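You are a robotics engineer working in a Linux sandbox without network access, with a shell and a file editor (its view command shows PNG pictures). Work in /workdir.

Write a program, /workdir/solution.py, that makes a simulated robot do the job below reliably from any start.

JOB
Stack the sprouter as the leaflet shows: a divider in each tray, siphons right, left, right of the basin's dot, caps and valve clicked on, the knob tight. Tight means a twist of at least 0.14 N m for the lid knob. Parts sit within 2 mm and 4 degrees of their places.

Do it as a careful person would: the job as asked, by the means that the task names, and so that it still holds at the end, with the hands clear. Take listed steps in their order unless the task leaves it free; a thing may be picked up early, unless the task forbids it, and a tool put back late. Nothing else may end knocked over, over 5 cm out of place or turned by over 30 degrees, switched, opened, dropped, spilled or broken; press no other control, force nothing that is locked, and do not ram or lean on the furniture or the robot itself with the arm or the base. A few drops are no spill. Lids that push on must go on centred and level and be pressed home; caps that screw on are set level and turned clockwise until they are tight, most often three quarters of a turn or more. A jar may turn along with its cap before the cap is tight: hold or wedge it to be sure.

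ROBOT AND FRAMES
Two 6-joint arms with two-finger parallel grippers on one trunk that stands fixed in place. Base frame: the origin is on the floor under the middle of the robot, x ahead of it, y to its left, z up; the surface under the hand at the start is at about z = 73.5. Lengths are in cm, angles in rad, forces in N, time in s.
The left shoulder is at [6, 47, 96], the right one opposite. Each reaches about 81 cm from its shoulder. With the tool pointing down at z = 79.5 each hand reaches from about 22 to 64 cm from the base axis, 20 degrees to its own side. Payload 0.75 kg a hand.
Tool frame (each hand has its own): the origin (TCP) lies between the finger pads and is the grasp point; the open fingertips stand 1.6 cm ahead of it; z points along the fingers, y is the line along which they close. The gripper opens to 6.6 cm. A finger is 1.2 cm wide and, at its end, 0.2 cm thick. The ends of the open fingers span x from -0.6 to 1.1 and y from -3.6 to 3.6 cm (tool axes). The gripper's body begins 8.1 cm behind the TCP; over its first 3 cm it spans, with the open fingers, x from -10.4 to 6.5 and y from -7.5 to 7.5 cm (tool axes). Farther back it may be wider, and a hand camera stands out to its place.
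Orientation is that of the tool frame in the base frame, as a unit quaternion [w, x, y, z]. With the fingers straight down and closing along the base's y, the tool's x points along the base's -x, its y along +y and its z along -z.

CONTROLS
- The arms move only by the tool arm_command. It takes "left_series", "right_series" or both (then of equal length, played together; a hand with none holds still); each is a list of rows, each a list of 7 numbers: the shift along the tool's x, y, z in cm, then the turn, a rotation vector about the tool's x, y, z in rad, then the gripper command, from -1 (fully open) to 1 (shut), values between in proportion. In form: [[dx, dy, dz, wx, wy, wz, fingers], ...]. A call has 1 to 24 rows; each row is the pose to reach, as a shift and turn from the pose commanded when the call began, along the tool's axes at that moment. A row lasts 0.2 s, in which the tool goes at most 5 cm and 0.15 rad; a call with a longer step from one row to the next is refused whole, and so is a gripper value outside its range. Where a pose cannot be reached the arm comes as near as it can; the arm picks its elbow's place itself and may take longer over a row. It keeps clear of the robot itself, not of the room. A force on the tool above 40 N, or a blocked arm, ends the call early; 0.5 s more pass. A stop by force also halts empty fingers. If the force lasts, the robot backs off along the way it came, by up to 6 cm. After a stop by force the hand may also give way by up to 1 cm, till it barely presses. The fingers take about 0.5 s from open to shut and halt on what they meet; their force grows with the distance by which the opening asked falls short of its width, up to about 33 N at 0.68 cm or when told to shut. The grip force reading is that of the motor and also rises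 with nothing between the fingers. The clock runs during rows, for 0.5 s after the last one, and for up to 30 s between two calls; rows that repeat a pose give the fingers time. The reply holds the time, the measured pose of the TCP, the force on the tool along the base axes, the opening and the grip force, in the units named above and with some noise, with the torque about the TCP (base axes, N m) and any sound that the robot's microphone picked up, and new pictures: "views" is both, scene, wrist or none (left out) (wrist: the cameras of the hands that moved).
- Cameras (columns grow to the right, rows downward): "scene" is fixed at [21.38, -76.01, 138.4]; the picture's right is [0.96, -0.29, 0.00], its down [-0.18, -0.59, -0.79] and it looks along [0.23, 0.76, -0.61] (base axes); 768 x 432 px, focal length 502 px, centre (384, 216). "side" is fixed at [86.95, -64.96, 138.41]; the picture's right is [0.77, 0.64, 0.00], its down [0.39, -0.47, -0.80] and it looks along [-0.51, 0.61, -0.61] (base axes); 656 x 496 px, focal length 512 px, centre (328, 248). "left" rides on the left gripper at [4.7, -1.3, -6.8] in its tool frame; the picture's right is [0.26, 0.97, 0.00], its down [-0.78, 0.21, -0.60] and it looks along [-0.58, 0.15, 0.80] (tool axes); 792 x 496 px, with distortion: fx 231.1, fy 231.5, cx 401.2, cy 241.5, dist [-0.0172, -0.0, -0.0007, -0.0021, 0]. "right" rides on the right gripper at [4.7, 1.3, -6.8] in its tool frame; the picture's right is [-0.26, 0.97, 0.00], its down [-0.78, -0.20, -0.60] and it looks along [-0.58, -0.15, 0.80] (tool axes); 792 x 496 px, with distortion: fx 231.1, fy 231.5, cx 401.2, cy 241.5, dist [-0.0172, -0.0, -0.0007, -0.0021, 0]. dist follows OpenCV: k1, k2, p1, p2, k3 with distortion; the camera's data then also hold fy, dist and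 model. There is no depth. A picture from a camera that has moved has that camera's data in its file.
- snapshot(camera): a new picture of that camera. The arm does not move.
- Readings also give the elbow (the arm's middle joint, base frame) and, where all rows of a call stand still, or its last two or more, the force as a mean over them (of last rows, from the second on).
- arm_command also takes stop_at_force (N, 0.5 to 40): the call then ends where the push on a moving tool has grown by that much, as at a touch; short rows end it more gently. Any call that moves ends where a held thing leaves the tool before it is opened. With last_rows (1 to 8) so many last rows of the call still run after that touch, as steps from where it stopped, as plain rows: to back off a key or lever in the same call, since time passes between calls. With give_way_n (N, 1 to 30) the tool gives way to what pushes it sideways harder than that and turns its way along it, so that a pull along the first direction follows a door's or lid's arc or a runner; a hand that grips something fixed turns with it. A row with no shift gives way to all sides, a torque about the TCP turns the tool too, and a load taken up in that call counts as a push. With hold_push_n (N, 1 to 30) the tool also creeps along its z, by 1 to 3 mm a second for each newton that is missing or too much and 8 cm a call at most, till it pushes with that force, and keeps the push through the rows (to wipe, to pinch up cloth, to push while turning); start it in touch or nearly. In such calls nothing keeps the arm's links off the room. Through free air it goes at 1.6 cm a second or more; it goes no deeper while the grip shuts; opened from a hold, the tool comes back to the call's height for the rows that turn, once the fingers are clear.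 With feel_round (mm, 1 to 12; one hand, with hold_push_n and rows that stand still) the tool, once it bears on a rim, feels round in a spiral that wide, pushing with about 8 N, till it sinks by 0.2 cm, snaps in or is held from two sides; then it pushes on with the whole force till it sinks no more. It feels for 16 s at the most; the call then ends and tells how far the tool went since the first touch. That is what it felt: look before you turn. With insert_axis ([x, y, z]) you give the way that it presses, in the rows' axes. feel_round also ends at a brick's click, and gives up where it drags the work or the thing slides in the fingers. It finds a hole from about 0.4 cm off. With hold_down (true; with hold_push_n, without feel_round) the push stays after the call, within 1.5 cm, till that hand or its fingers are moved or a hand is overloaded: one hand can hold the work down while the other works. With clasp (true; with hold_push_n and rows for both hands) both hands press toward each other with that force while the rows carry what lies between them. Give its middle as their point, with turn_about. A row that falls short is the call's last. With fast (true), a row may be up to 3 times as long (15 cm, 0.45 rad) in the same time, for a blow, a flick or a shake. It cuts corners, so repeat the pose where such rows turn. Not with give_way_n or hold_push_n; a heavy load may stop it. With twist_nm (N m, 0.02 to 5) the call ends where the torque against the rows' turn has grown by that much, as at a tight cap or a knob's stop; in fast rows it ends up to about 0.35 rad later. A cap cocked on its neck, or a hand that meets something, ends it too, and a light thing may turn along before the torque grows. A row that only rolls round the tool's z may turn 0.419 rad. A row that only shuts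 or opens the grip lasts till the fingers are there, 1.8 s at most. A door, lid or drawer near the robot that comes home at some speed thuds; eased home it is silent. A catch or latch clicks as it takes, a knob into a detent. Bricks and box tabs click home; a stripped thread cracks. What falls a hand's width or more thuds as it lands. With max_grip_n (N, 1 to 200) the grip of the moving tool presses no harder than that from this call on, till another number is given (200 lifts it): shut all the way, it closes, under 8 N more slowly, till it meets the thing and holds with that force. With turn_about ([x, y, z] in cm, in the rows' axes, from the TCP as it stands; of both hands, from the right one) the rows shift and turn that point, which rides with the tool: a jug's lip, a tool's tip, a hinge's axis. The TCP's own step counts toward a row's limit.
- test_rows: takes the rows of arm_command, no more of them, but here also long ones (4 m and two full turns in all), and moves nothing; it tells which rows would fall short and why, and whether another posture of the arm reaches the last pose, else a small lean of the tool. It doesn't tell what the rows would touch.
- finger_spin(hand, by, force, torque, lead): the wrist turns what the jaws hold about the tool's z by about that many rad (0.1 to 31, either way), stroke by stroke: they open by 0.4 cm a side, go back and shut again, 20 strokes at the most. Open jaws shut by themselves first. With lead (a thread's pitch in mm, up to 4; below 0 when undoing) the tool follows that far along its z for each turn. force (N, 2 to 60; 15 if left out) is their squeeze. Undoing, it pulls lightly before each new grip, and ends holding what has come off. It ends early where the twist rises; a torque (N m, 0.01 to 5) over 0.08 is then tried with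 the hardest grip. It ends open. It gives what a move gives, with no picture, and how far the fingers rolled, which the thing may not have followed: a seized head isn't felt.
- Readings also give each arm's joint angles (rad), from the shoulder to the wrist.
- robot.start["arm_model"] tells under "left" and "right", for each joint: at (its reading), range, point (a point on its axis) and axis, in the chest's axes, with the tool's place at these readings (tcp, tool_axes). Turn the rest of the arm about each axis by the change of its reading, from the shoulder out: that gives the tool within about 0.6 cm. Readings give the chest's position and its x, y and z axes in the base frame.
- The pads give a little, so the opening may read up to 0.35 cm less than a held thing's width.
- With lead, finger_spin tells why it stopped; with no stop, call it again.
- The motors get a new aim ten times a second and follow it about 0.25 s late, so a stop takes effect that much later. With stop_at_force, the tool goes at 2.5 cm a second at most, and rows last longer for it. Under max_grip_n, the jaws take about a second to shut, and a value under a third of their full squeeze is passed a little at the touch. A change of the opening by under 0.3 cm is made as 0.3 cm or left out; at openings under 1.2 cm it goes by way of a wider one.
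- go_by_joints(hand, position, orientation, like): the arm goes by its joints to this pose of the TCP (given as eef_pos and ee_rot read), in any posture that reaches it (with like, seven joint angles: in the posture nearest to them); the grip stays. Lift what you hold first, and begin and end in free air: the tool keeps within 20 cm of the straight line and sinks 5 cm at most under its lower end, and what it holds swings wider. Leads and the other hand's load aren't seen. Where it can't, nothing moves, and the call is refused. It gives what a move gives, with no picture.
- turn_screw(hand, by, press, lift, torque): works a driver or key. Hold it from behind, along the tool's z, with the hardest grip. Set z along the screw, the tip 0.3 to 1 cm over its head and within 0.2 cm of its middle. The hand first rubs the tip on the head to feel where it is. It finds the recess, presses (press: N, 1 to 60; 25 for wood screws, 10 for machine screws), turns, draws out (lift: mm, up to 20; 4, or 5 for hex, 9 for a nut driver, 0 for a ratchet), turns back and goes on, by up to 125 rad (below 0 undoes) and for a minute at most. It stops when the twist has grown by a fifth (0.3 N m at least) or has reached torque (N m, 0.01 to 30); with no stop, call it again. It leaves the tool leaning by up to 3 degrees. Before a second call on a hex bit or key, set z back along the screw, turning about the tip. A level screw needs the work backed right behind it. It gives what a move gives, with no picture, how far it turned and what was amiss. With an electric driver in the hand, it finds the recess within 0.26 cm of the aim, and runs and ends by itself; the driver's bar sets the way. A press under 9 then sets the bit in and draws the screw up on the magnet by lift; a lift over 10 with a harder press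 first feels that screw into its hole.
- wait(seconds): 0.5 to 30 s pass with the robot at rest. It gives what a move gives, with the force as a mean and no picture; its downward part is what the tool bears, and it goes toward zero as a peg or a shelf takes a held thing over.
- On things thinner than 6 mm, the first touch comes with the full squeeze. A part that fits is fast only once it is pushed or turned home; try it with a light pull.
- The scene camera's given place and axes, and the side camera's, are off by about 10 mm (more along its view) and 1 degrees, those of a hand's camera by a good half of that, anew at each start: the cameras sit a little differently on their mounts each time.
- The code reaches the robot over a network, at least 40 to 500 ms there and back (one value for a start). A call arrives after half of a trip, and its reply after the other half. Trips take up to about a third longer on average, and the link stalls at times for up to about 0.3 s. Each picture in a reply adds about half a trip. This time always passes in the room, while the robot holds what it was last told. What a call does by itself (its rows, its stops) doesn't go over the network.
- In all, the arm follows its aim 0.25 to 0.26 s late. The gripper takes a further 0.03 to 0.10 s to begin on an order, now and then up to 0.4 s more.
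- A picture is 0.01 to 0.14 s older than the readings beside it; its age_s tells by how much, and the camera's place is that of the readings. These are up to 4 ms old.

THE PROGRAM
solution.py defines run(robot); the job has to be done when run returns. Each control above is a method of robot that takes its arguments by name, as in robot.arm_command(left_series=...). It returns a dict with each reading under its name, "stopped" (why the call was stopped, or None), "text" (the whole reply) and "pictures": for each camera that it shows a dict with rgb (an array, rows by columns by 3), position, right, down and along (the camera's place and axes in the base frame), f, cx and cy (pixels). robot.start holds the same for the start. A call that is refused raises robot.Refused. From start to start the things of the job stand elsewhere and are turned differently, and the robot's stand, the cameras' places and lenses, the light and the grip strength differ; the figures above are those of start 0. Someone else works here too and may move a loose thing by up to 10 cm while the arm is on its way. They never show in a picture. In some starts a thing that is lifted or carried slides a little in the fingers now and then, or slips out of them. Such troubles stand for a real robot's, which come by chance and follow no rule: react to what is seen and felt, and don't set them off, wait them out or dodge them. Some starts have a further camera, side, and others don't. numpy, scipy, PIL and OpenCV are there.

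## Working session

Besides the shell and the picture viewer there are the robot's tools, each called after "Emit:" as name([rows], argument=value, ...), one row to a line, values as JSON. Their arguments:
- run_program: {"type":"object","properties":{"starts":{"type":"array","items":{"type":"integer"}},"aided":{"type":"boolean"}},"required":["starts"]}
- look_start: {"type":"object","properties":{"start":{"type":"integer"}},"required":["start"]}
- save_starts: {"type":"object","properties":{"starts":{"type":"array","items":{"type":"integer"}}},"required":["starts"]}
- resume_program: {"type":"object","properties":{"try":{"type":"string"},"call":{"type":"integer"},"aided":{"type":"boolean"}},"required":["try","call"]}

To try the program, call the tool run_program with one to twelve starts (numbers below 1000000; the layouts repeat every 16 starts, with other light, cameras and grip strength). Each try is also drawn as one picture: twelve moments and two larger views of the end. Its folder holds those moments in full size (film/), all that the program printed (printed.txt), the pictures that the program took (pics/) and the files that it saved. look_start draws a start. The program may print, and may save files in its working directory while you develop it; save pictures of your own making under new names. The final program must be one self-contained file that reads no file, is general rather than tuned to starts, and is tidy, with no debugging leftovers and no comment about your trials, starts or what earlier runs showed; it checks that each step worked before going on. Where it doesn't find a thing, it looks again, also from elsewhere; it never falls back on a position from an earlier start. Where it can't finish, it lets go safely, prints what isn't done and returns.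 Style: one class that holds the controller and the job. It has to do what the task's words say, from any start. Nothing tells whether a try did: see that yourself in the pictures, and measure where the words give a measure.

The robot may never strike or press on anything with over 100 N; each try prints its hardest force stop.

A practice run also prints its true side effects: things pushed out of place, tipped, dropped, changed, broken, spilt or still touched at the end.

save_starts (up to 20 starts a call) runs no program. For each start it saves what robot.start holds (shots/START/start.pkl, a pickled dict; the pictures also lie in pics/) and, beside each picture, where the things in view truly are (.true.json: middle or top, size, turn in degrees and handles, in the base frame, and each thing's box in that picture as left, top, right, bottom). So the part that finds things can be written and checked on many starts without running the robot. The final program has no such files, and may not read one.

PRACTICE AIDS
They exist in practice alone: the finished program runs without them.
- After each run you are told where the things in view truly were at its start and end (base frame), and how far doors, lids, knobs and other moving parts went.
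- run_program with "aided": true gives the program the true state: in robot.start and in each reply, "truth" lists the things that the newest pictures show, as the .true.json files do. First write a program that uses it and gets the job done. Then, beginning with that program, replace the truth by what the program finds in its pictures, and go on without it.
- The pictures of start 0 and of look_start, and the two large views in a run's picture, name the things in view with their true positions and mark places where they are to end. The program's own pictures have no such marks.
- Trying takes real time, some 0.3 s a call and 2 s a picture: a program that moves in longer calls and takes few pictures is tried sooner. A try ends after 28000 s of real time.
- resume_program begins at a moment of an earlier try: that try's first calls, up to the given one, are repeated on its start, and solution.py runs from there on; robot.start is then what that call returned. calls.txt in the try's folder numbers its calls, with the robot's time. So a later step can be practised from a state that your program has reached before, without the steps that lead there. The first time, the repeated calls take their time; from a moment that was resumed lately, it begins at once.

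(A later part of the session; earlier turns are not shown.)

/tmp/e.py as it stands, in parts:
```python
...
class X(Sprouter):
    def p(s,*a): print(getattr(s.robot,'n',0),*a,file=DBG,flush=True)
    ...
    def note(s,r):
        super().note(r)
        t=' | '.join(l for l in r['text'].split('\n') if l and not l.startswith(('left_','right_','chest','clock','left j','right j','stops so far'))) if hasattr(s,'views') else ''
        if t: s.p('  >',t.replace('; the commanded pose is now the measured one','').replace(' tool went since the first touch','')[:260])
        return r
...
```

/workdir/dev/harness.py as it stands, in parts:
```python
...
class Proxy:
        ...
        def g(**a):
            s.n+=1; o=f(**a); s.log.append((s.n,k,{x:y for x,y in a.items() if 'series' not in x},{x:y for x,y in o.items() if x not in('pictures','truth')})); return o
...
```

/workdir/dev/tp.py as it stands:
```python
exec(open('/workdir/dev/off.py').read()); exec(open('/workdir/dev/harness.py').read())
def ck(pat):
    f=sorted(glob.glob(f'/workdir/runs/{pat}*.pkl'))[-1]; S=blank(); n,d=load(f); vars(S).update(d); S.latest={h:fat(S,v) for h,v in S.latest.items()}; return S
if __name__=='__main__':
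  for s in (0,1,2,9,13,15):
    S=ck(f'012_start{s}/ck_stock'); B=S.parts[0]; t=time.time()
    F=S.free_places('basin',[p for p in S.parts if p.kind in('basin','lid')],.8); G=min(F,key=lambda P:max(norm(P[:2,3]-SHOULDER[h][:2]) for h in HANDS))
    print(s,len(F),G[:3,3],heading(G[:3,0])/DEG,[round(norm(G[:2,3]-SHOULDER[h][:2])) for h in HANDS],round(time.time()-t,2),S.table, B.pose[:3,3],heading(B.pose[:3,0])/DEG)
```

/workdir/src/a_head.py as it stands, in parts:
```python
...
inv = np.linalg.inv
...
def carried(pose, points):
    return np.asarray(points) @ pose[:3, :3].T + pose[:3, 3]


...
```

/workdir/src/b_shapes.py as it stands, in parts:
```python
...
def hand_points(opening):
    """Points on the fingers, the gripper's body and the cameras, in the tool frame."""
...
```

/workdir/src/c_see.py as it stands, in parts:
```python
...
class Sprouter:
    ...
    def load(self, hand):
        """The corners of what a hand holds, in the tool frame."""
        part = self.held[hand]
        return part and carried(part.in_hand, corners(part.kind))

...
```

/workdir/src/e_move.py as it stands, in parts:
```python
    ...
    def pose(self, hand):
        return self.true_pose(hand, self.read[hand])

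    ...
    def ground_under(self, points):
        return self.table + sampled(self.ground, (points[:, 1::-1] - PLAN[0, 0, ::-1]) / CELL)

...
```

View /workdir/v/a.png

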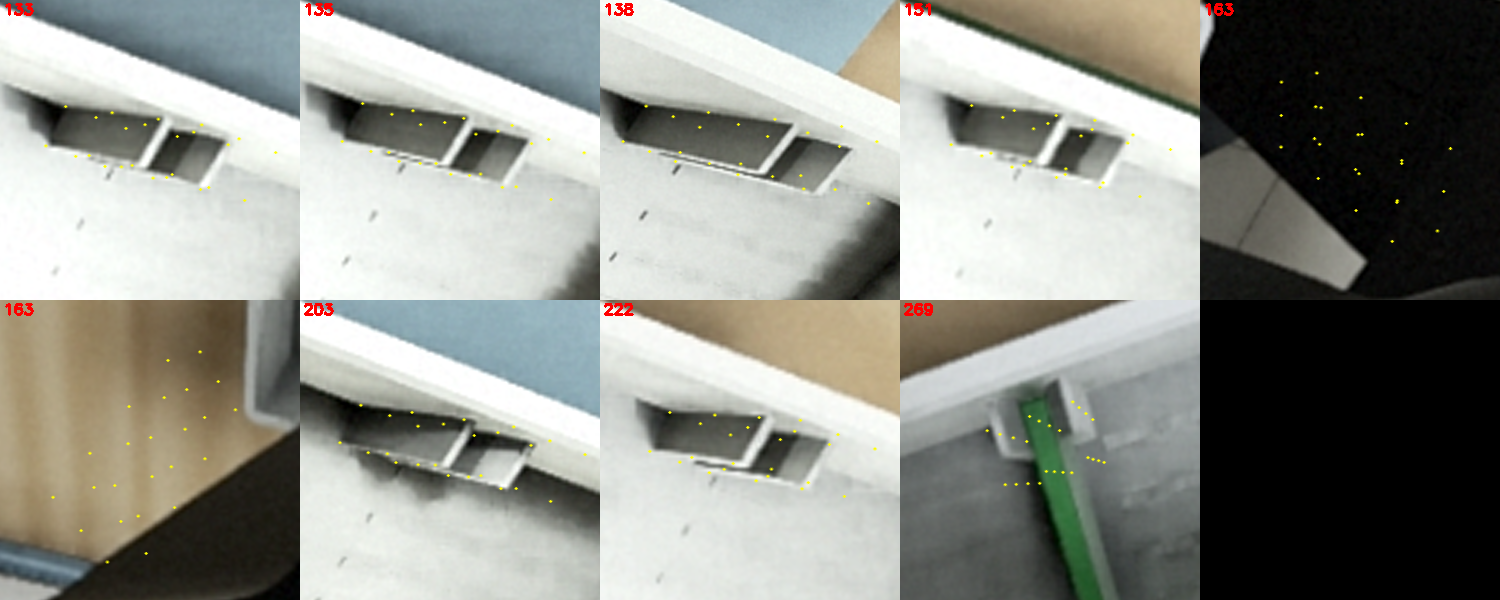

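```bash
cd /workdir; export OMP_NUM_THREADS=1; cat > /tmp/t.py <<'EOF'
exec(open('/workdir/dev/tp.py').read().split("if __name__")[0])
S=ck('014_start15/ck_basin'); log=load('runs/014_start15/log.pkl')[0]
for n,k,a,o in log:
    if n in(96,97,62,93,107,111,122,126):
        S.note(o); T=S.pose('right'); P=hand_points(1.5); W=carried(T,P); g=W[:,2]-S.ground_under(W); g[P[:,2]>-3]=9; i=g.argmin()
        print(n,'tcp',T[:3,3],'x',T[:3,0],'y',T[:3,1],'z',T[:3,2],'lowest',P[i],W[i],g[i].round(2),'F',o['right_force'],'M',o['right_moment'])
        if n==96:
            print([(p.kind,p.pose[:3,3]) for p in S.parts if p.kind in('basin','valve','knob')]); print(carried(inv(T),[[27.9,-5.5,77.8],[40.5,-5.5,77.8],[34,-5.5,77.8],[30.4,-13.9,76.5],[30,-23,76.5]]))
EOF
python3 /tmp/t.py; ls runs/014_start15/film; python3 - <<'EOF'
import cv2,numpy as np
a=cv2.imread('/workdir/start0/pics/000_side.png'); b=cv2.imread('/workdir/runs/014_start15/film/'+sorted(__import__('os').listdir('/workdir/runs/014_start15/film'))[3])
a=cv2.resize(((a/255.)**.55*255).astype(np.uint8),None,fx=1.3,fy=1.3); b=cv2.resize(((b/255.)**.6*255).astype(np.uint8),(int(640*a.shape[0]/400),a.shape[0]))
cv2.imwrite('/workdir/v/a.png',np.hstack([a,b[:,200:900]]))
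EOF
```

```text
62 tcp [ 42.99 -11.06  76.04] x [ 0.6  -0.46  0.66] y [-0.61 -0.79 -0.  ] z [ 0.52 -0.4  -0.75] lowest [-10.4   2.   -9.4] [30.65 -4.11 76.31] 2.47 F [-3.4, -5.9, 2.9] M [0.14, 0.08, 0.0]
93 tcp [ 46.81 -21.66  76.6 ] x [ 0.38 -0.65 -0.66] y [-0.86 -0.51  0.  ] z [-0.33  0.57 -0.75] lowest [ 6.5 -3.  -6.5] [ 54.03 -28.05  77.22] 2.39 F [-7.7, -2.0, 3.3] M [-0.05, -0.02, 0.0]
96 tcp [ 36.44 -19.94  78.43] x [ 0.35 -0.57  0.74] y [-0.86 -0.52  0.01] z [ 0.38 -0.64 -0.67] lowest [-10.4  -2.   -9.4] [30.93 -6.99 76.93] 3.1 F [-7.4, -12.7, 21.8] M [3.06, 1.44, 1.09]
[('basin', array([34.16,  0.77, 75.72])), ('valve', array([ 30.38, -13.89,  75.33])), ('knob', array([ 29.97, -22.97,  74.99]))]
[[-11.67  -0.16 -12.08]
 [ -7.23 -10.95  -7.31]
 [ -9.52  -5.38  -9.77]
 [ -6.99   2.03  -4.88]
 [ -1.97   7.07   0.81]]
97 tcp [ 36.92 -19.71  78.41] x [ 0.39 -0.54  0.74] y [-0.84 -0.54  0.05] z [ 0.38 -0.64 -0.67] lowest [-10.4  -2.   -9.4] [30.94 -6.96 76.92] 3.09 F [2.1, 2.2, 1.8] M [0.58, 0.33, 0.26]
107 tcp [ 30.04 -13.54  76.33] x [-0.61  0.36 -0.71] y [0.51 0.86 0.01] z [ 0.61 -0.35 -0.7 ] lowest [ 6.5 -3.  -6.5] [ 20.59 -11.48  76.29] 2.45 F [0.4, -3.8, 2.6] M [0.02, 0.05, -0.03]
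111 tcp [ 35.91 -27.87  77.32] x [ 0.01 -0.69  0.72] y [-1.   -0.02 -0.  ] z [ 0.01 -0.72 -0.69] lowest [-10.4   2.   -9.4] [ 33.69 -13.92  76.28] 1.45 F [-0.3, -0.8, 2.1] M [-0.07, 0.06, -0.07]
122 tcp [ 35.73 -29.33  76.56] x [-0.   -0.71 -0.71] y [-1. -0.  0.] z [-0.    0.71 -0.71] lowest [ 2.43 -3.33 -3.6 ] [ 39.06 -33.59  77.36] 2.53 F [-2.5, -1.3, 2.8] M [0.09, -0.05, -0.01]
126 tcp [ 36.37 -28.15  77.84] x [-0.36 -0.59  0.72] y [-0.86  0.51 -0.02] z [-0.36 -0.63 -0.69] lowest [-10.4   2.   -9.4] [ 41.78 -15.11  76.75] 1.92 F [-4.0, -2.4, 1.9] M [-0.1, 0.09, -0.02]
00_0s.png
01_39s.png
02_82s.png
03_108s.png
04_161s.png
05_229s.png
06_320s.png
07_446s.png
08_612s.png
09_714s.png
10_834s.png
11_961s.png
```

View /workdir/v/a.png

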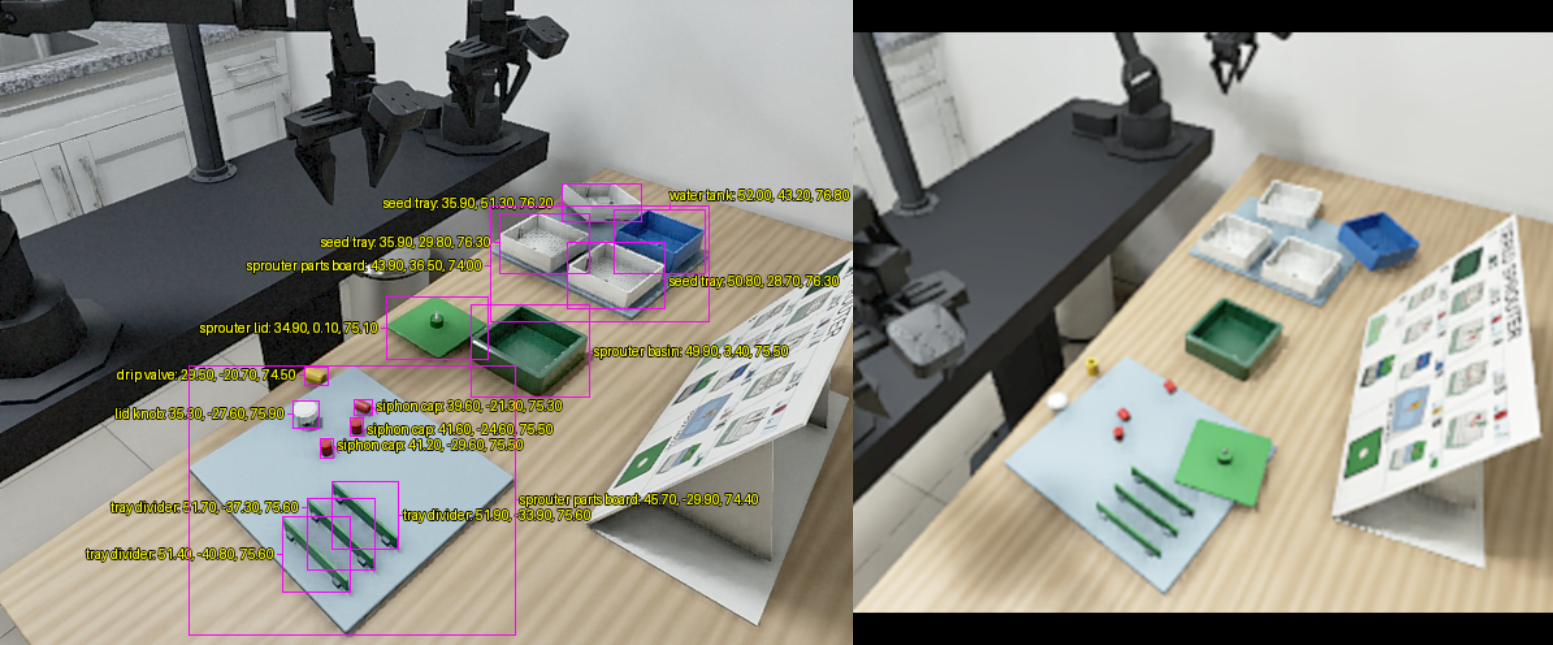

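```bash
cd /workdir; wc -l src/*.py exp/*.py dev/*.py
```

```text
   164 src/a_head.py
   176 src/b_shapes.py
   200 src/c_see.py
   161 src/d_find.py
   154 src/e_move.py
   149 src/f_plan.py
    67 src/g_start.py
   159 src/h_handle.py
    79 src/i_job.py
    60 exp/e1.py
    10 exp/e2.py
    21 exp/e3.py
    16 exp/e4.py
     7 exp/e5.py
    45 exp/e6.py
     8 exp/e7.py
    41 exp/x.py
    42 dev/base0.py
    50 dev/base1.py
    80 dev/geo.py
    40 dev/harness.py
    26 dev/lay.py
     6 dev/lg.py
    20 dev/mont.py
     5 dev/mv.py
    59 dev/off.py
    18 dev/sv.py
    29 dev/t1.py
    10 dev/t10.py
    20 dev/t11.py
    23 dev/t12.py
    15 dev/t13.py
    14 dev/t14.py
    16 dev/t15.py
    11 dev/t16.py
    11 dev/t17.py
    11 dev/t18.py
     8 dev/t19.py
    55 dev/t2.py
    18 dev/t20.py
     9 dev/t21.py
    15 dev/t22.py
     6 dev/t23.py
    11 dev/t24.py
    22 dev/t3.py
    33 dev/t4.py
     7 dev/t5.py
    68 dev/t6.py
    12 dev/t7.py
    26 dev/t8.py
     9 dev/t9.py
     8 dev/tp.py
    20 dev/zoom.py
  2350 total
```

```bash
cd /workdir; cat src/a_head.py src/b_shapes.py
```

```text
"""Stacks the tiered sprouter with two arms, guided by the hand cameras."""
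from functools import lru_cache
from itertools import islice, product
from operator import itemgetter

import cv2
import numpy as np
from scipy.optimize import least_squares
from scipy.spatial.transform import Rotation

DEG = np.pi / 180
HANDS = ('left', 'right')
SIDE = {'left': 1, 'right': -1}
UP = np.array([0., 0., 1.])
inv = np.linalg.inv
norm = np.linalg.norm
first = itemgetter(0)


class Record:
    """A bundle of named values."""

    def __init__(self, **values):
        vars(self).update(values)


def rot(vector):
    return cv2.Rodrigues(np.array(vector, float))[0]


def turn_of(matrix):
    return cv2.Rodrigues(matrix[:3, :3])[0][:, 0]


def frame(place=(0, 0, 0), axes=None):
    pose = np.eye(4)
    pose[:3, 3] = place
    if axes is not None:
        pose[:3, :3] = axes
    return pose


def spun(angle, axis=2):
    """The pose that is turned about one of the axes."""
    c, s = np.cos(angle), np.sin(angle)
    a, b = (axis + 1) % 3, (axis + 2) % 3
    pose = np.eye(4)
    pose[a, a], pose[a, b], pose[b, a], pose[b, b] = c, -s, s, c
    return pose


def pose_of(step):
    return frame(step[:3], rot(step[3:]))


def step_of(pose):
    return np.r_[pose[:3, 3], turn_of(pose)]


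def carried(pose, points):
    return np.asarray(points) @ pose[:3, :3].T + pose[:3, 3]


def raised(pose, height):
    return frame((0, 0, height)) @ pose


def unit(vectors):
    return vectors / np.maximum(norm(vectors, axis=-1, keepdims=True), 1e-9)


def heading(vector):
    return np.arctan2(vector[1], vector[0])


def tilt_of(pose):
    return np.arccos(np.clip(pose[2, 2], -1, 1))


def turns(pose, count):
    return [pose @ spun(2 * np.pi * index / count) for index in range(count)]


def along(place, axis):
    """The pose of a round part with this axis; where it lies, its x points up."""
    side = unit(np.cross(axis, UP)) if abs(axis[2]) < .9 else unit(np.cross(axis, [1, 0, 0]))
    return frame(place, np.array([np.cross(side, axis), side, axis]).T)


# The arm: joint axes, link offsets (cm), the joints' working ranges and what weighs on the links (link, cm, kg).
SHOULDER = {hand: np.array([6., 47. * SIDE[hand], 96.]) for hand in HANDS}
AXES = (2, 1, 1, 2, 1, 2)
LINKS = ((0, 0, 0), (0, 0, 0), (5.955, 0, 30), (0, 0, 20), (0, 0, 10), (0, 0, 19.98))
WORKING = np.array([[-2, 2], [-1.6, 1.17], [.45, 2.9], [-1.8, 1.8], [.25, 2.1], [-2.95, 2.95]])
MASSES = ((1, (2, 0, 20), .8), (2, (0, 0, 10), .32), (3, (0, 0, 5), .41), (4, (0, 0, 4), .11),
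          (5, (-1.5, 0, -11.5), .6))
DOWN = np.diag([-1., 1., -1., 1.])


def link_poses(hand, joints):
    """The poses of the six links; the last one is the tool's."""
    pose, poses = frame(SHOULDER[hand]), []
    for angle, axis, offset in zip(joints, AXES, LINKS):
        link = spun(angle, axis)
        link[:3, 3] = offset
        pose = pose @ link
        poses.append(pose)
    return poses


def tool_pose(hand, joints):
    return link_poses(hand, joints)[-1]


def joints_for(hand, pose):
    """The joint angles with the elbow up, or None where the pose is too far."""
    wrist = pose[:3, 3] - LINKS[5][2] * pose[:3, 2] - SHOULDER[hand]
    upper, offset = np.hypot(LINKS[2][0], LINKS[2][2]), np.arctan2(LINKS[2][0], LINKS[2][2])
    fore = LINKS[3][2] + LINKS[4][2]
    cosine = (wrist @ wrist - upper ** 2 - fore ** 2) / (2 * upper * fore)
    if abs(cosine) > 1:
        return None
    bend = np.arccos(cosine)
    waist, elbow = heading(wrist), bend + offset
    shoulder = (np.arctan2(norm(wrist[:2]), wrist[2]) - offset
                - np.arctan2(fore * np.sin(bend), upper + fore * np.cos(bend)))
    rest = (spun(waist) @ spun(shoulder + elbow, 1))[:3, :3].T @ pose[:3, :3]
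    return np.array([waist, shoulder, elbow, np.arctan2(rest[1, 2], rest[0, 2]),
                     np.arccos(np.clip(rest[2, 2], -1, 1)), np.arctan2(rest[2, 1], -rest[2, 0])])


def jacobian(hand, joints, point):
    """How a point of the tool (base frame) moves with each joint: 3 x 6, cm per rad."""
    return np.array([np.cross(link[:3, axis], point - link[:3, 3])
                     for link, axis in zip(link_poses(hand, joints), AXES)]).T


def weight_torques(hand, joints):
    links, torques = link_poses(hand, joints), np.zeros(6)
    axes = np.array([link[:3, axis] for link, axis in zip(links, AXES)])
    origins = np.array([link[:3, 3] for link in links])
    for index, centre, mass in MASSES:
        arms = carried(links[index], centre) - origins
        torques[:index + 1] += .0981 * mass * (axes[:, 1] * arms[:, 0] - axes[:, 0] * arms[:, 1])[:index + 1]
    return torques


def lag_of(hand, joints, ways):
    """How far the joints come to rest from their aims, by weight and friction, after moving these ways."""
    torques = weight_torques(hand, joints)
    return (torques * [0, 2.8, 2.55, 10, 9, 0] - ways * (2.7 + abs(torques) * [0, 1.55, 1.2, 0, 0, 0])) / 1000


def strain_of(joints):
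    """How awkward a posture is; infinite where the arm can't work in it."""
    if joints is None:
        return np.inf
    room = np.minimum(joints - WORKING[:, 0], WORKING[:, 1] - joints)
    return np.inf if room.min() < 0 else (np.maximum(1 - room / .4, 0) ** 2).sum() + .1 * joints[3] ** 2


def leaning(place, yaw=0., lean=0., towards=0.):
    """A tool pose that points down, turned by yaw, with the fingers leaning out towards a heading."""
    return frame(place) @ spun(towards) @ spun(-lean, 1) @ spun(yaw - towards) @ DOWN


def square(half, z, corner=.6):
    """The outline of a square with rounded corners."""
    angles = (np.arange(4)[:, None] + np.linspace(0, 1, 5)).ravel() * np.pi / 2
    middles = np.repeat([[1, 1], [-1, 1], [-1, -1], [1, -1]], 5, axis=0) * (half - corner)
    return np.c_[middles + corner * np.c_[np.cos(angles), np.sin(angles)], np.full(20, z)]


def rings(*profile):
    """Points of a round body, from pairs of radius and height."""
    angles = np.arange(32) * np.pi / 16
    return np.vstack([np.c_[r * np.cos(angles), r * np.sin(angles), np.full(32, z)] for r, z in profile])


def block(xs, ys, zs):
    return np.stack(np.meshgrid(xs, ys, zs, indexing='ij'), -1).reshape(-1, 3).astype(float)


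def box(outer, inner, height, floor):
    """The solids of an open square box: four walls and a floor, each as a middle and half sizes."""
    middle, half = (outer + inner) / 2, (outer - inner) / 2
    return [(s * middle, 0, 0, half, outer, height / 2) for s in (1, -1)] + [
        (0, s * middle, 0, outer, half, height / 2) for s in (1, -1)] + [
        (0, 0, (floor - height) / 2, outer, outer, floor / 2)]


# The parts, each about its middle. An edge is the outline of a convex set of points, with the
# sign of the step in the part's colour from outside to inside.
SIPHON = 2.8
KINDS = {
    'basin': Record(colour='green', size=(12.6, 12.6, 4.), solids=box(6.3, 5.5, 4., .5),
                    edges=[(np.vstack([square(6.35, 1.72, .93), square(6.15, 2., .73)]), 1),
                           (square(5.49, 1.9, .2), -1)]),
    'tray': Record(colour='white', size=(11.6, 11.6, 3.6),
                   solids=box(5.8, 5.5, 3.6, .7) + [(SIPHON, 0, -.4, .4, .4, .7), (0, 5.3, 0, .5, .2, 1.3),
                                                    (0, -5.3, 0, .5, .2, 1.3)],
                   edges=[(square(5.85, 1.75), 1), (square(5.5, 1.75, .3), -1)]),
    'tank': Record(colour='blue', size=(11.6, 11.6, 4.6), solids=box(5.8, 5.5, 4.6, .7),
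                   edges=[(np.vstack([square(5.83, 2.25), square(5.83, -1.9)]), 1), (square(5.45, 2.25, .3), -1)]),
    'lid': Record(colour='green', size=(11.6, 11.6, 3.3), solids=[(0, 0, -1.25, 5.8, 5.8, .4), (0, 0, .4, 1, 1, 1.25)],
                  edges=[(square(5.8, -.85), 1)]),
    'divider': Record(colour='green', size=(.3, 10.9, 2.2), solids=[(0, 0, 0, .15, 5.45, 1.1)],
                      edges=[(block([-.17, .17], [-5.45, 5.45], [-1.1, 1.1]), 1)]),
    'cap': Record(colour='red', size=(1.6, 1.6, 2.), solids=[(0, 0, 0, .75, .75, 1)],
                  edges=[(rings((.8, -1.), (.8, .9), (.7, 1.)), 1)]),
    'valve': Record(colour='yellow', size=(2., 2., 2.8), solids=[(0, 0, 0, .95, .95, 1.4)],
                    edges=[(rings((1., -1.4), (1., 1.25), (.87, 1.4)), 1)]),
    'knob': Record(colour='white', size=(3.2, 3.2, 2.8), solids=[(0, 0, 0, 1.5, 1.5, 1.4)],
                   edges=[(rings((1.57, 1.15), (1.4, 1.4)), 1)]),
}

COUNTS = {'basin': 1, 'tank': 1, 'tray': 3, 'lid': 1, 'divider': 3, 'cap': 3, 'valve': 1, 'knob': 1}
ROOM = 18
SURE = .25
HOLE = .25
ROUND = ('cap', 'valve', 'knob')
BOXES = ('basin', 'tray', 'tank')
LEANS = (0, 12, -12, 24, -24, 36, -36)

# How strongly a pixel shows a colour, and whether it has that colour at all.
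STRENGTH = {
    'green': lambda r, g, b: 2 * g - r - b,
    'blue': lambda r, g, b: 2 * b - r - g,
    'red': lambda r, g, b: r - g,
    'yellow': lambda r, g, b: .5 * (r + g) - 1.55 * b,
    'white': lambda r, g, b: np.minimum(np.minimum(r, g), b),
    'light': lambda r, g, b: .3 * r + .6 * g + .1 * b,
    'black': lambda r, g, b: -2.5 * np.minimum((r + g + b) / 3, 130),
}
HAS_COLOUR = {
    'green': lambda r, g, b: g > 1.2 * np.maximum(r, b) + 3,
    'blue': lambda r, g, b: (b > 1.4 * g) & (b > r + 15),
    'red': lambda r, g, b: r > 1.9 * g + 15,
    'yellow': lambda r, g, b: (g > 2.1 * b + 8) & (r > g) & (r < 1.7 * g),
    'white': lambda r, g, b: (abs(b - r) < .11 * g) & (abs(2 * g - r - b) < .14 * g) & (g > 70),
    'wood': lambda r, g, b: (r > 1.05 * g) & (r < 1.6 * g) & (b < .88 * g) & (b > .48 * g) & (g > 35),
    'board': lambda r, g, b: (b - r > .11 * g) & (r > .6 * g) & (b > g) & (b < 1.35 * g) & (g > 35),
}

# A finger in the tool frame, y counted from its pad: sections of z, x from, x to, y from, y to.
FINGER = ((1.6, -.05, .95, 0, .2), (-2, -1.3, 1.95, .1, 1.7), (-4, -2, 2.55, .2, 2.8), (-6, -2.4, 3.5, .3, 3),
          (-7, -2.4, 1, .3, 7))
# Its sharp edges, as a start, an end and a direction away from the finger.
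FINGER_EDGES = (((.945, .2, 1.58), (1.566, 1.457, -1.42), (0, 1, 0)),
                ((-.035, 0, 1.58), (-1.8, .48, -3.42), (-1, 0, 0)),
                ((.1, 0, 1.58), (.8, 0, 1.58), (0, 0, 1)))
TIP = .45
FULL_OPENING = 6.6
# The plan of the table: cell size, and the x and y of each cell.
CELL = .4
PLAN = np.stack(np.meshgrid(np.arange(16, 78, CELL), np.arange(-70, 74, CELL), indexing='ij'), -1)


def usual_mount(hand):
    """Where a hand's camera sits in its tool frame, before the fingers tell better."""
    s = SIDE[hand]
    axes = np.array([[.256 * s, .967, 0], [-.775, .205 * s, -.597], [-.577, .153 * s, .802]]).T
    return frame((4.76, -1.27 * s, -6.76), Rotation.from_matrix(axes).as_matrix())


def pixels(lens, points):
    """Where points in a camera's frame show in its picture."""
    fx, fy, cx, cy, k1, k2, p1, p2, k3 = lens
    depth = np.maximum(points[..., 2], .2)
    x, y = np.clip(points[..., 0] / depth, -30, 30), np.clip(points[..., 1] / depth, -30, 30)
    r = np.minimum(x * x + y * y, 6)
    gain = 1 + r * (k1 + r * (k2 + r * k3))
    return np.stack([(x * gain + 2 * p1 * x * y + p2 * (r + 2 * x * x)) * fx + cx,
                     (y * gain + 2 * p2 * x * y + p1 * (r + 2 * y * y)) * fy + cy], -1)


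def sampled(image, places, border=cv2.BORDER_REPLICATE):
    places = np.asarray(places, np.float32)
    values = cv2.remap(image, places if places.ndim == 3 else places[None], None, cv2.INTER_LINEAR,
                       borderMode=border)
    return values if places.ndim == 3 else values[0]


def outline(points, count):
    """Samples the outline of a convex set (camera frame): places, and directions along it."""
    flat = (points[:, :2] / np.maximum(points[:, 2:], .2) * 1000).astype(np.float32)
    order = cv2.convexHull(flat, returnPoints=False)[:, 0]
    loop = points[np.r_[order, order[0]]]
    sides = np.diff(loop, axis=0)
    lengths = norm(sides, axis=1)
    ends = np.cumsum(lengths)
    along = (np.arange(count) + .5) / count * ends[-1]
    index = np.searchsorted(ends, along)
    directions = unit(sides)[index]
    return loop[index + 1] - directions * (ends[index] - along)[:, None], directions


def corners(kind):
    return block(*np.outer(KINDS[kind].size, [-.5, .5]))


@lru_cache(None)
def hand_points(opening):
    """Points on the fingers, the gripper's body and the cameras, in the tool frame."""
    table = np.array(FINGER)[::-1]
    points = [block([-2.4, 1], np.linspace(-7.5, 7.5, 7), [-7.5]), block([4, 6.5], [-3, -1, 1, 3], [-6.5, -9]),
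              block([-10.4, -8, -5], [-2, 0, 2], [-9.4]), block([-4, 0, 4], [-4, 0, 4], [-13, -18, -23])]
    for z in np.r_[1.6:-1.5:-.4, -2:-6.1:-.8]:
        back, front, inner, outer = (np.interp(z, table[:, 0], column) for column in table.T[1:])
        section = block(np.linspace(back, front, 4), np.linspace(inner, outer, 2 + (z < -1)) + opening / 2, [z])
        points += [section, section * [1, -1, 1]]
    return np.vstack(points)


def gap_between(points, parts):
    """The least distance from the points to the solids of the parts."""
    gap = 5.
    for part in parts:
        local = carried(inv(part.pose), points)
        local = local[(abs(local) < np.array(KINDS[part.kind].size) / 2 + gap).all(1)]
        if len(local):
            solids = np.array(KINDS[part.kind].solids)[:, None]
            beyond = abs(local - solids[..., :3]) - solids[..., 3:]
            gap = min(gap, (norm(np.maximum(beyond, 0), axis=2) + np.minimum(beyond.max(2), 0)).min())
    return gap


# Where a hand looks from to survey its side: x, y outwards and lean in degrees.
SURVEY = ((31, 42, 0), (36, 42, 15), (43, 42, 28), (43, 16, 28), (36, 16, 15), (31, 16, 0))
# Where its camera stands round the basin, where in the picture it has the basin, and the wrist's roll.
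CIRCLE = ((-8, 10, 22, 0, 0), (-14, 6, 18, 0, -1.4), (-10, 30, 30, -.6, -2.4), (-16, 18, 16, .5, -.7),
          (-20, 10, 30, -.5, 1), (0, 14, 20, 0, 1.6), (4, 26, 24, .6, 2.6))
# The leaflet's steps: a part, its place in the frame of the last tier, and the side of a tray's siphon.
STEPS = (('tray', (0, 0, 3.3), 1), ('cap', (SIPHON, 0, -.2), 0), ('divider', (0, 0, -.1), 0),
         ('tray', (0, 0, 3.1), -1), ('cap', (SIPHON, 0, -.2), 0), ('divider', (0, 0, -.1), 0),
         ('tray', (0, 0, 3.1), 1), ('cap', (SIPHON, 0, -.2), 0), ('divider', (0, 0, -.1), 0),
         ('tank', (0, 0, 3.6), 0), ('valve', (0, 0, -.2), 0), ('lid', (0, 0, 3.45), 0), ('knob', (0, 0, 2.), 0))
# How far over its place a part is still clear of what it goes into or onto.
HOVER = {'tray': 1., 'tank': 1., 'lid': 1., 'divider': 3.4, 'cap': 2., 'valve': 2.8, 'knob': 1.6}
TIERS = (*BOXES, 'lid')
```

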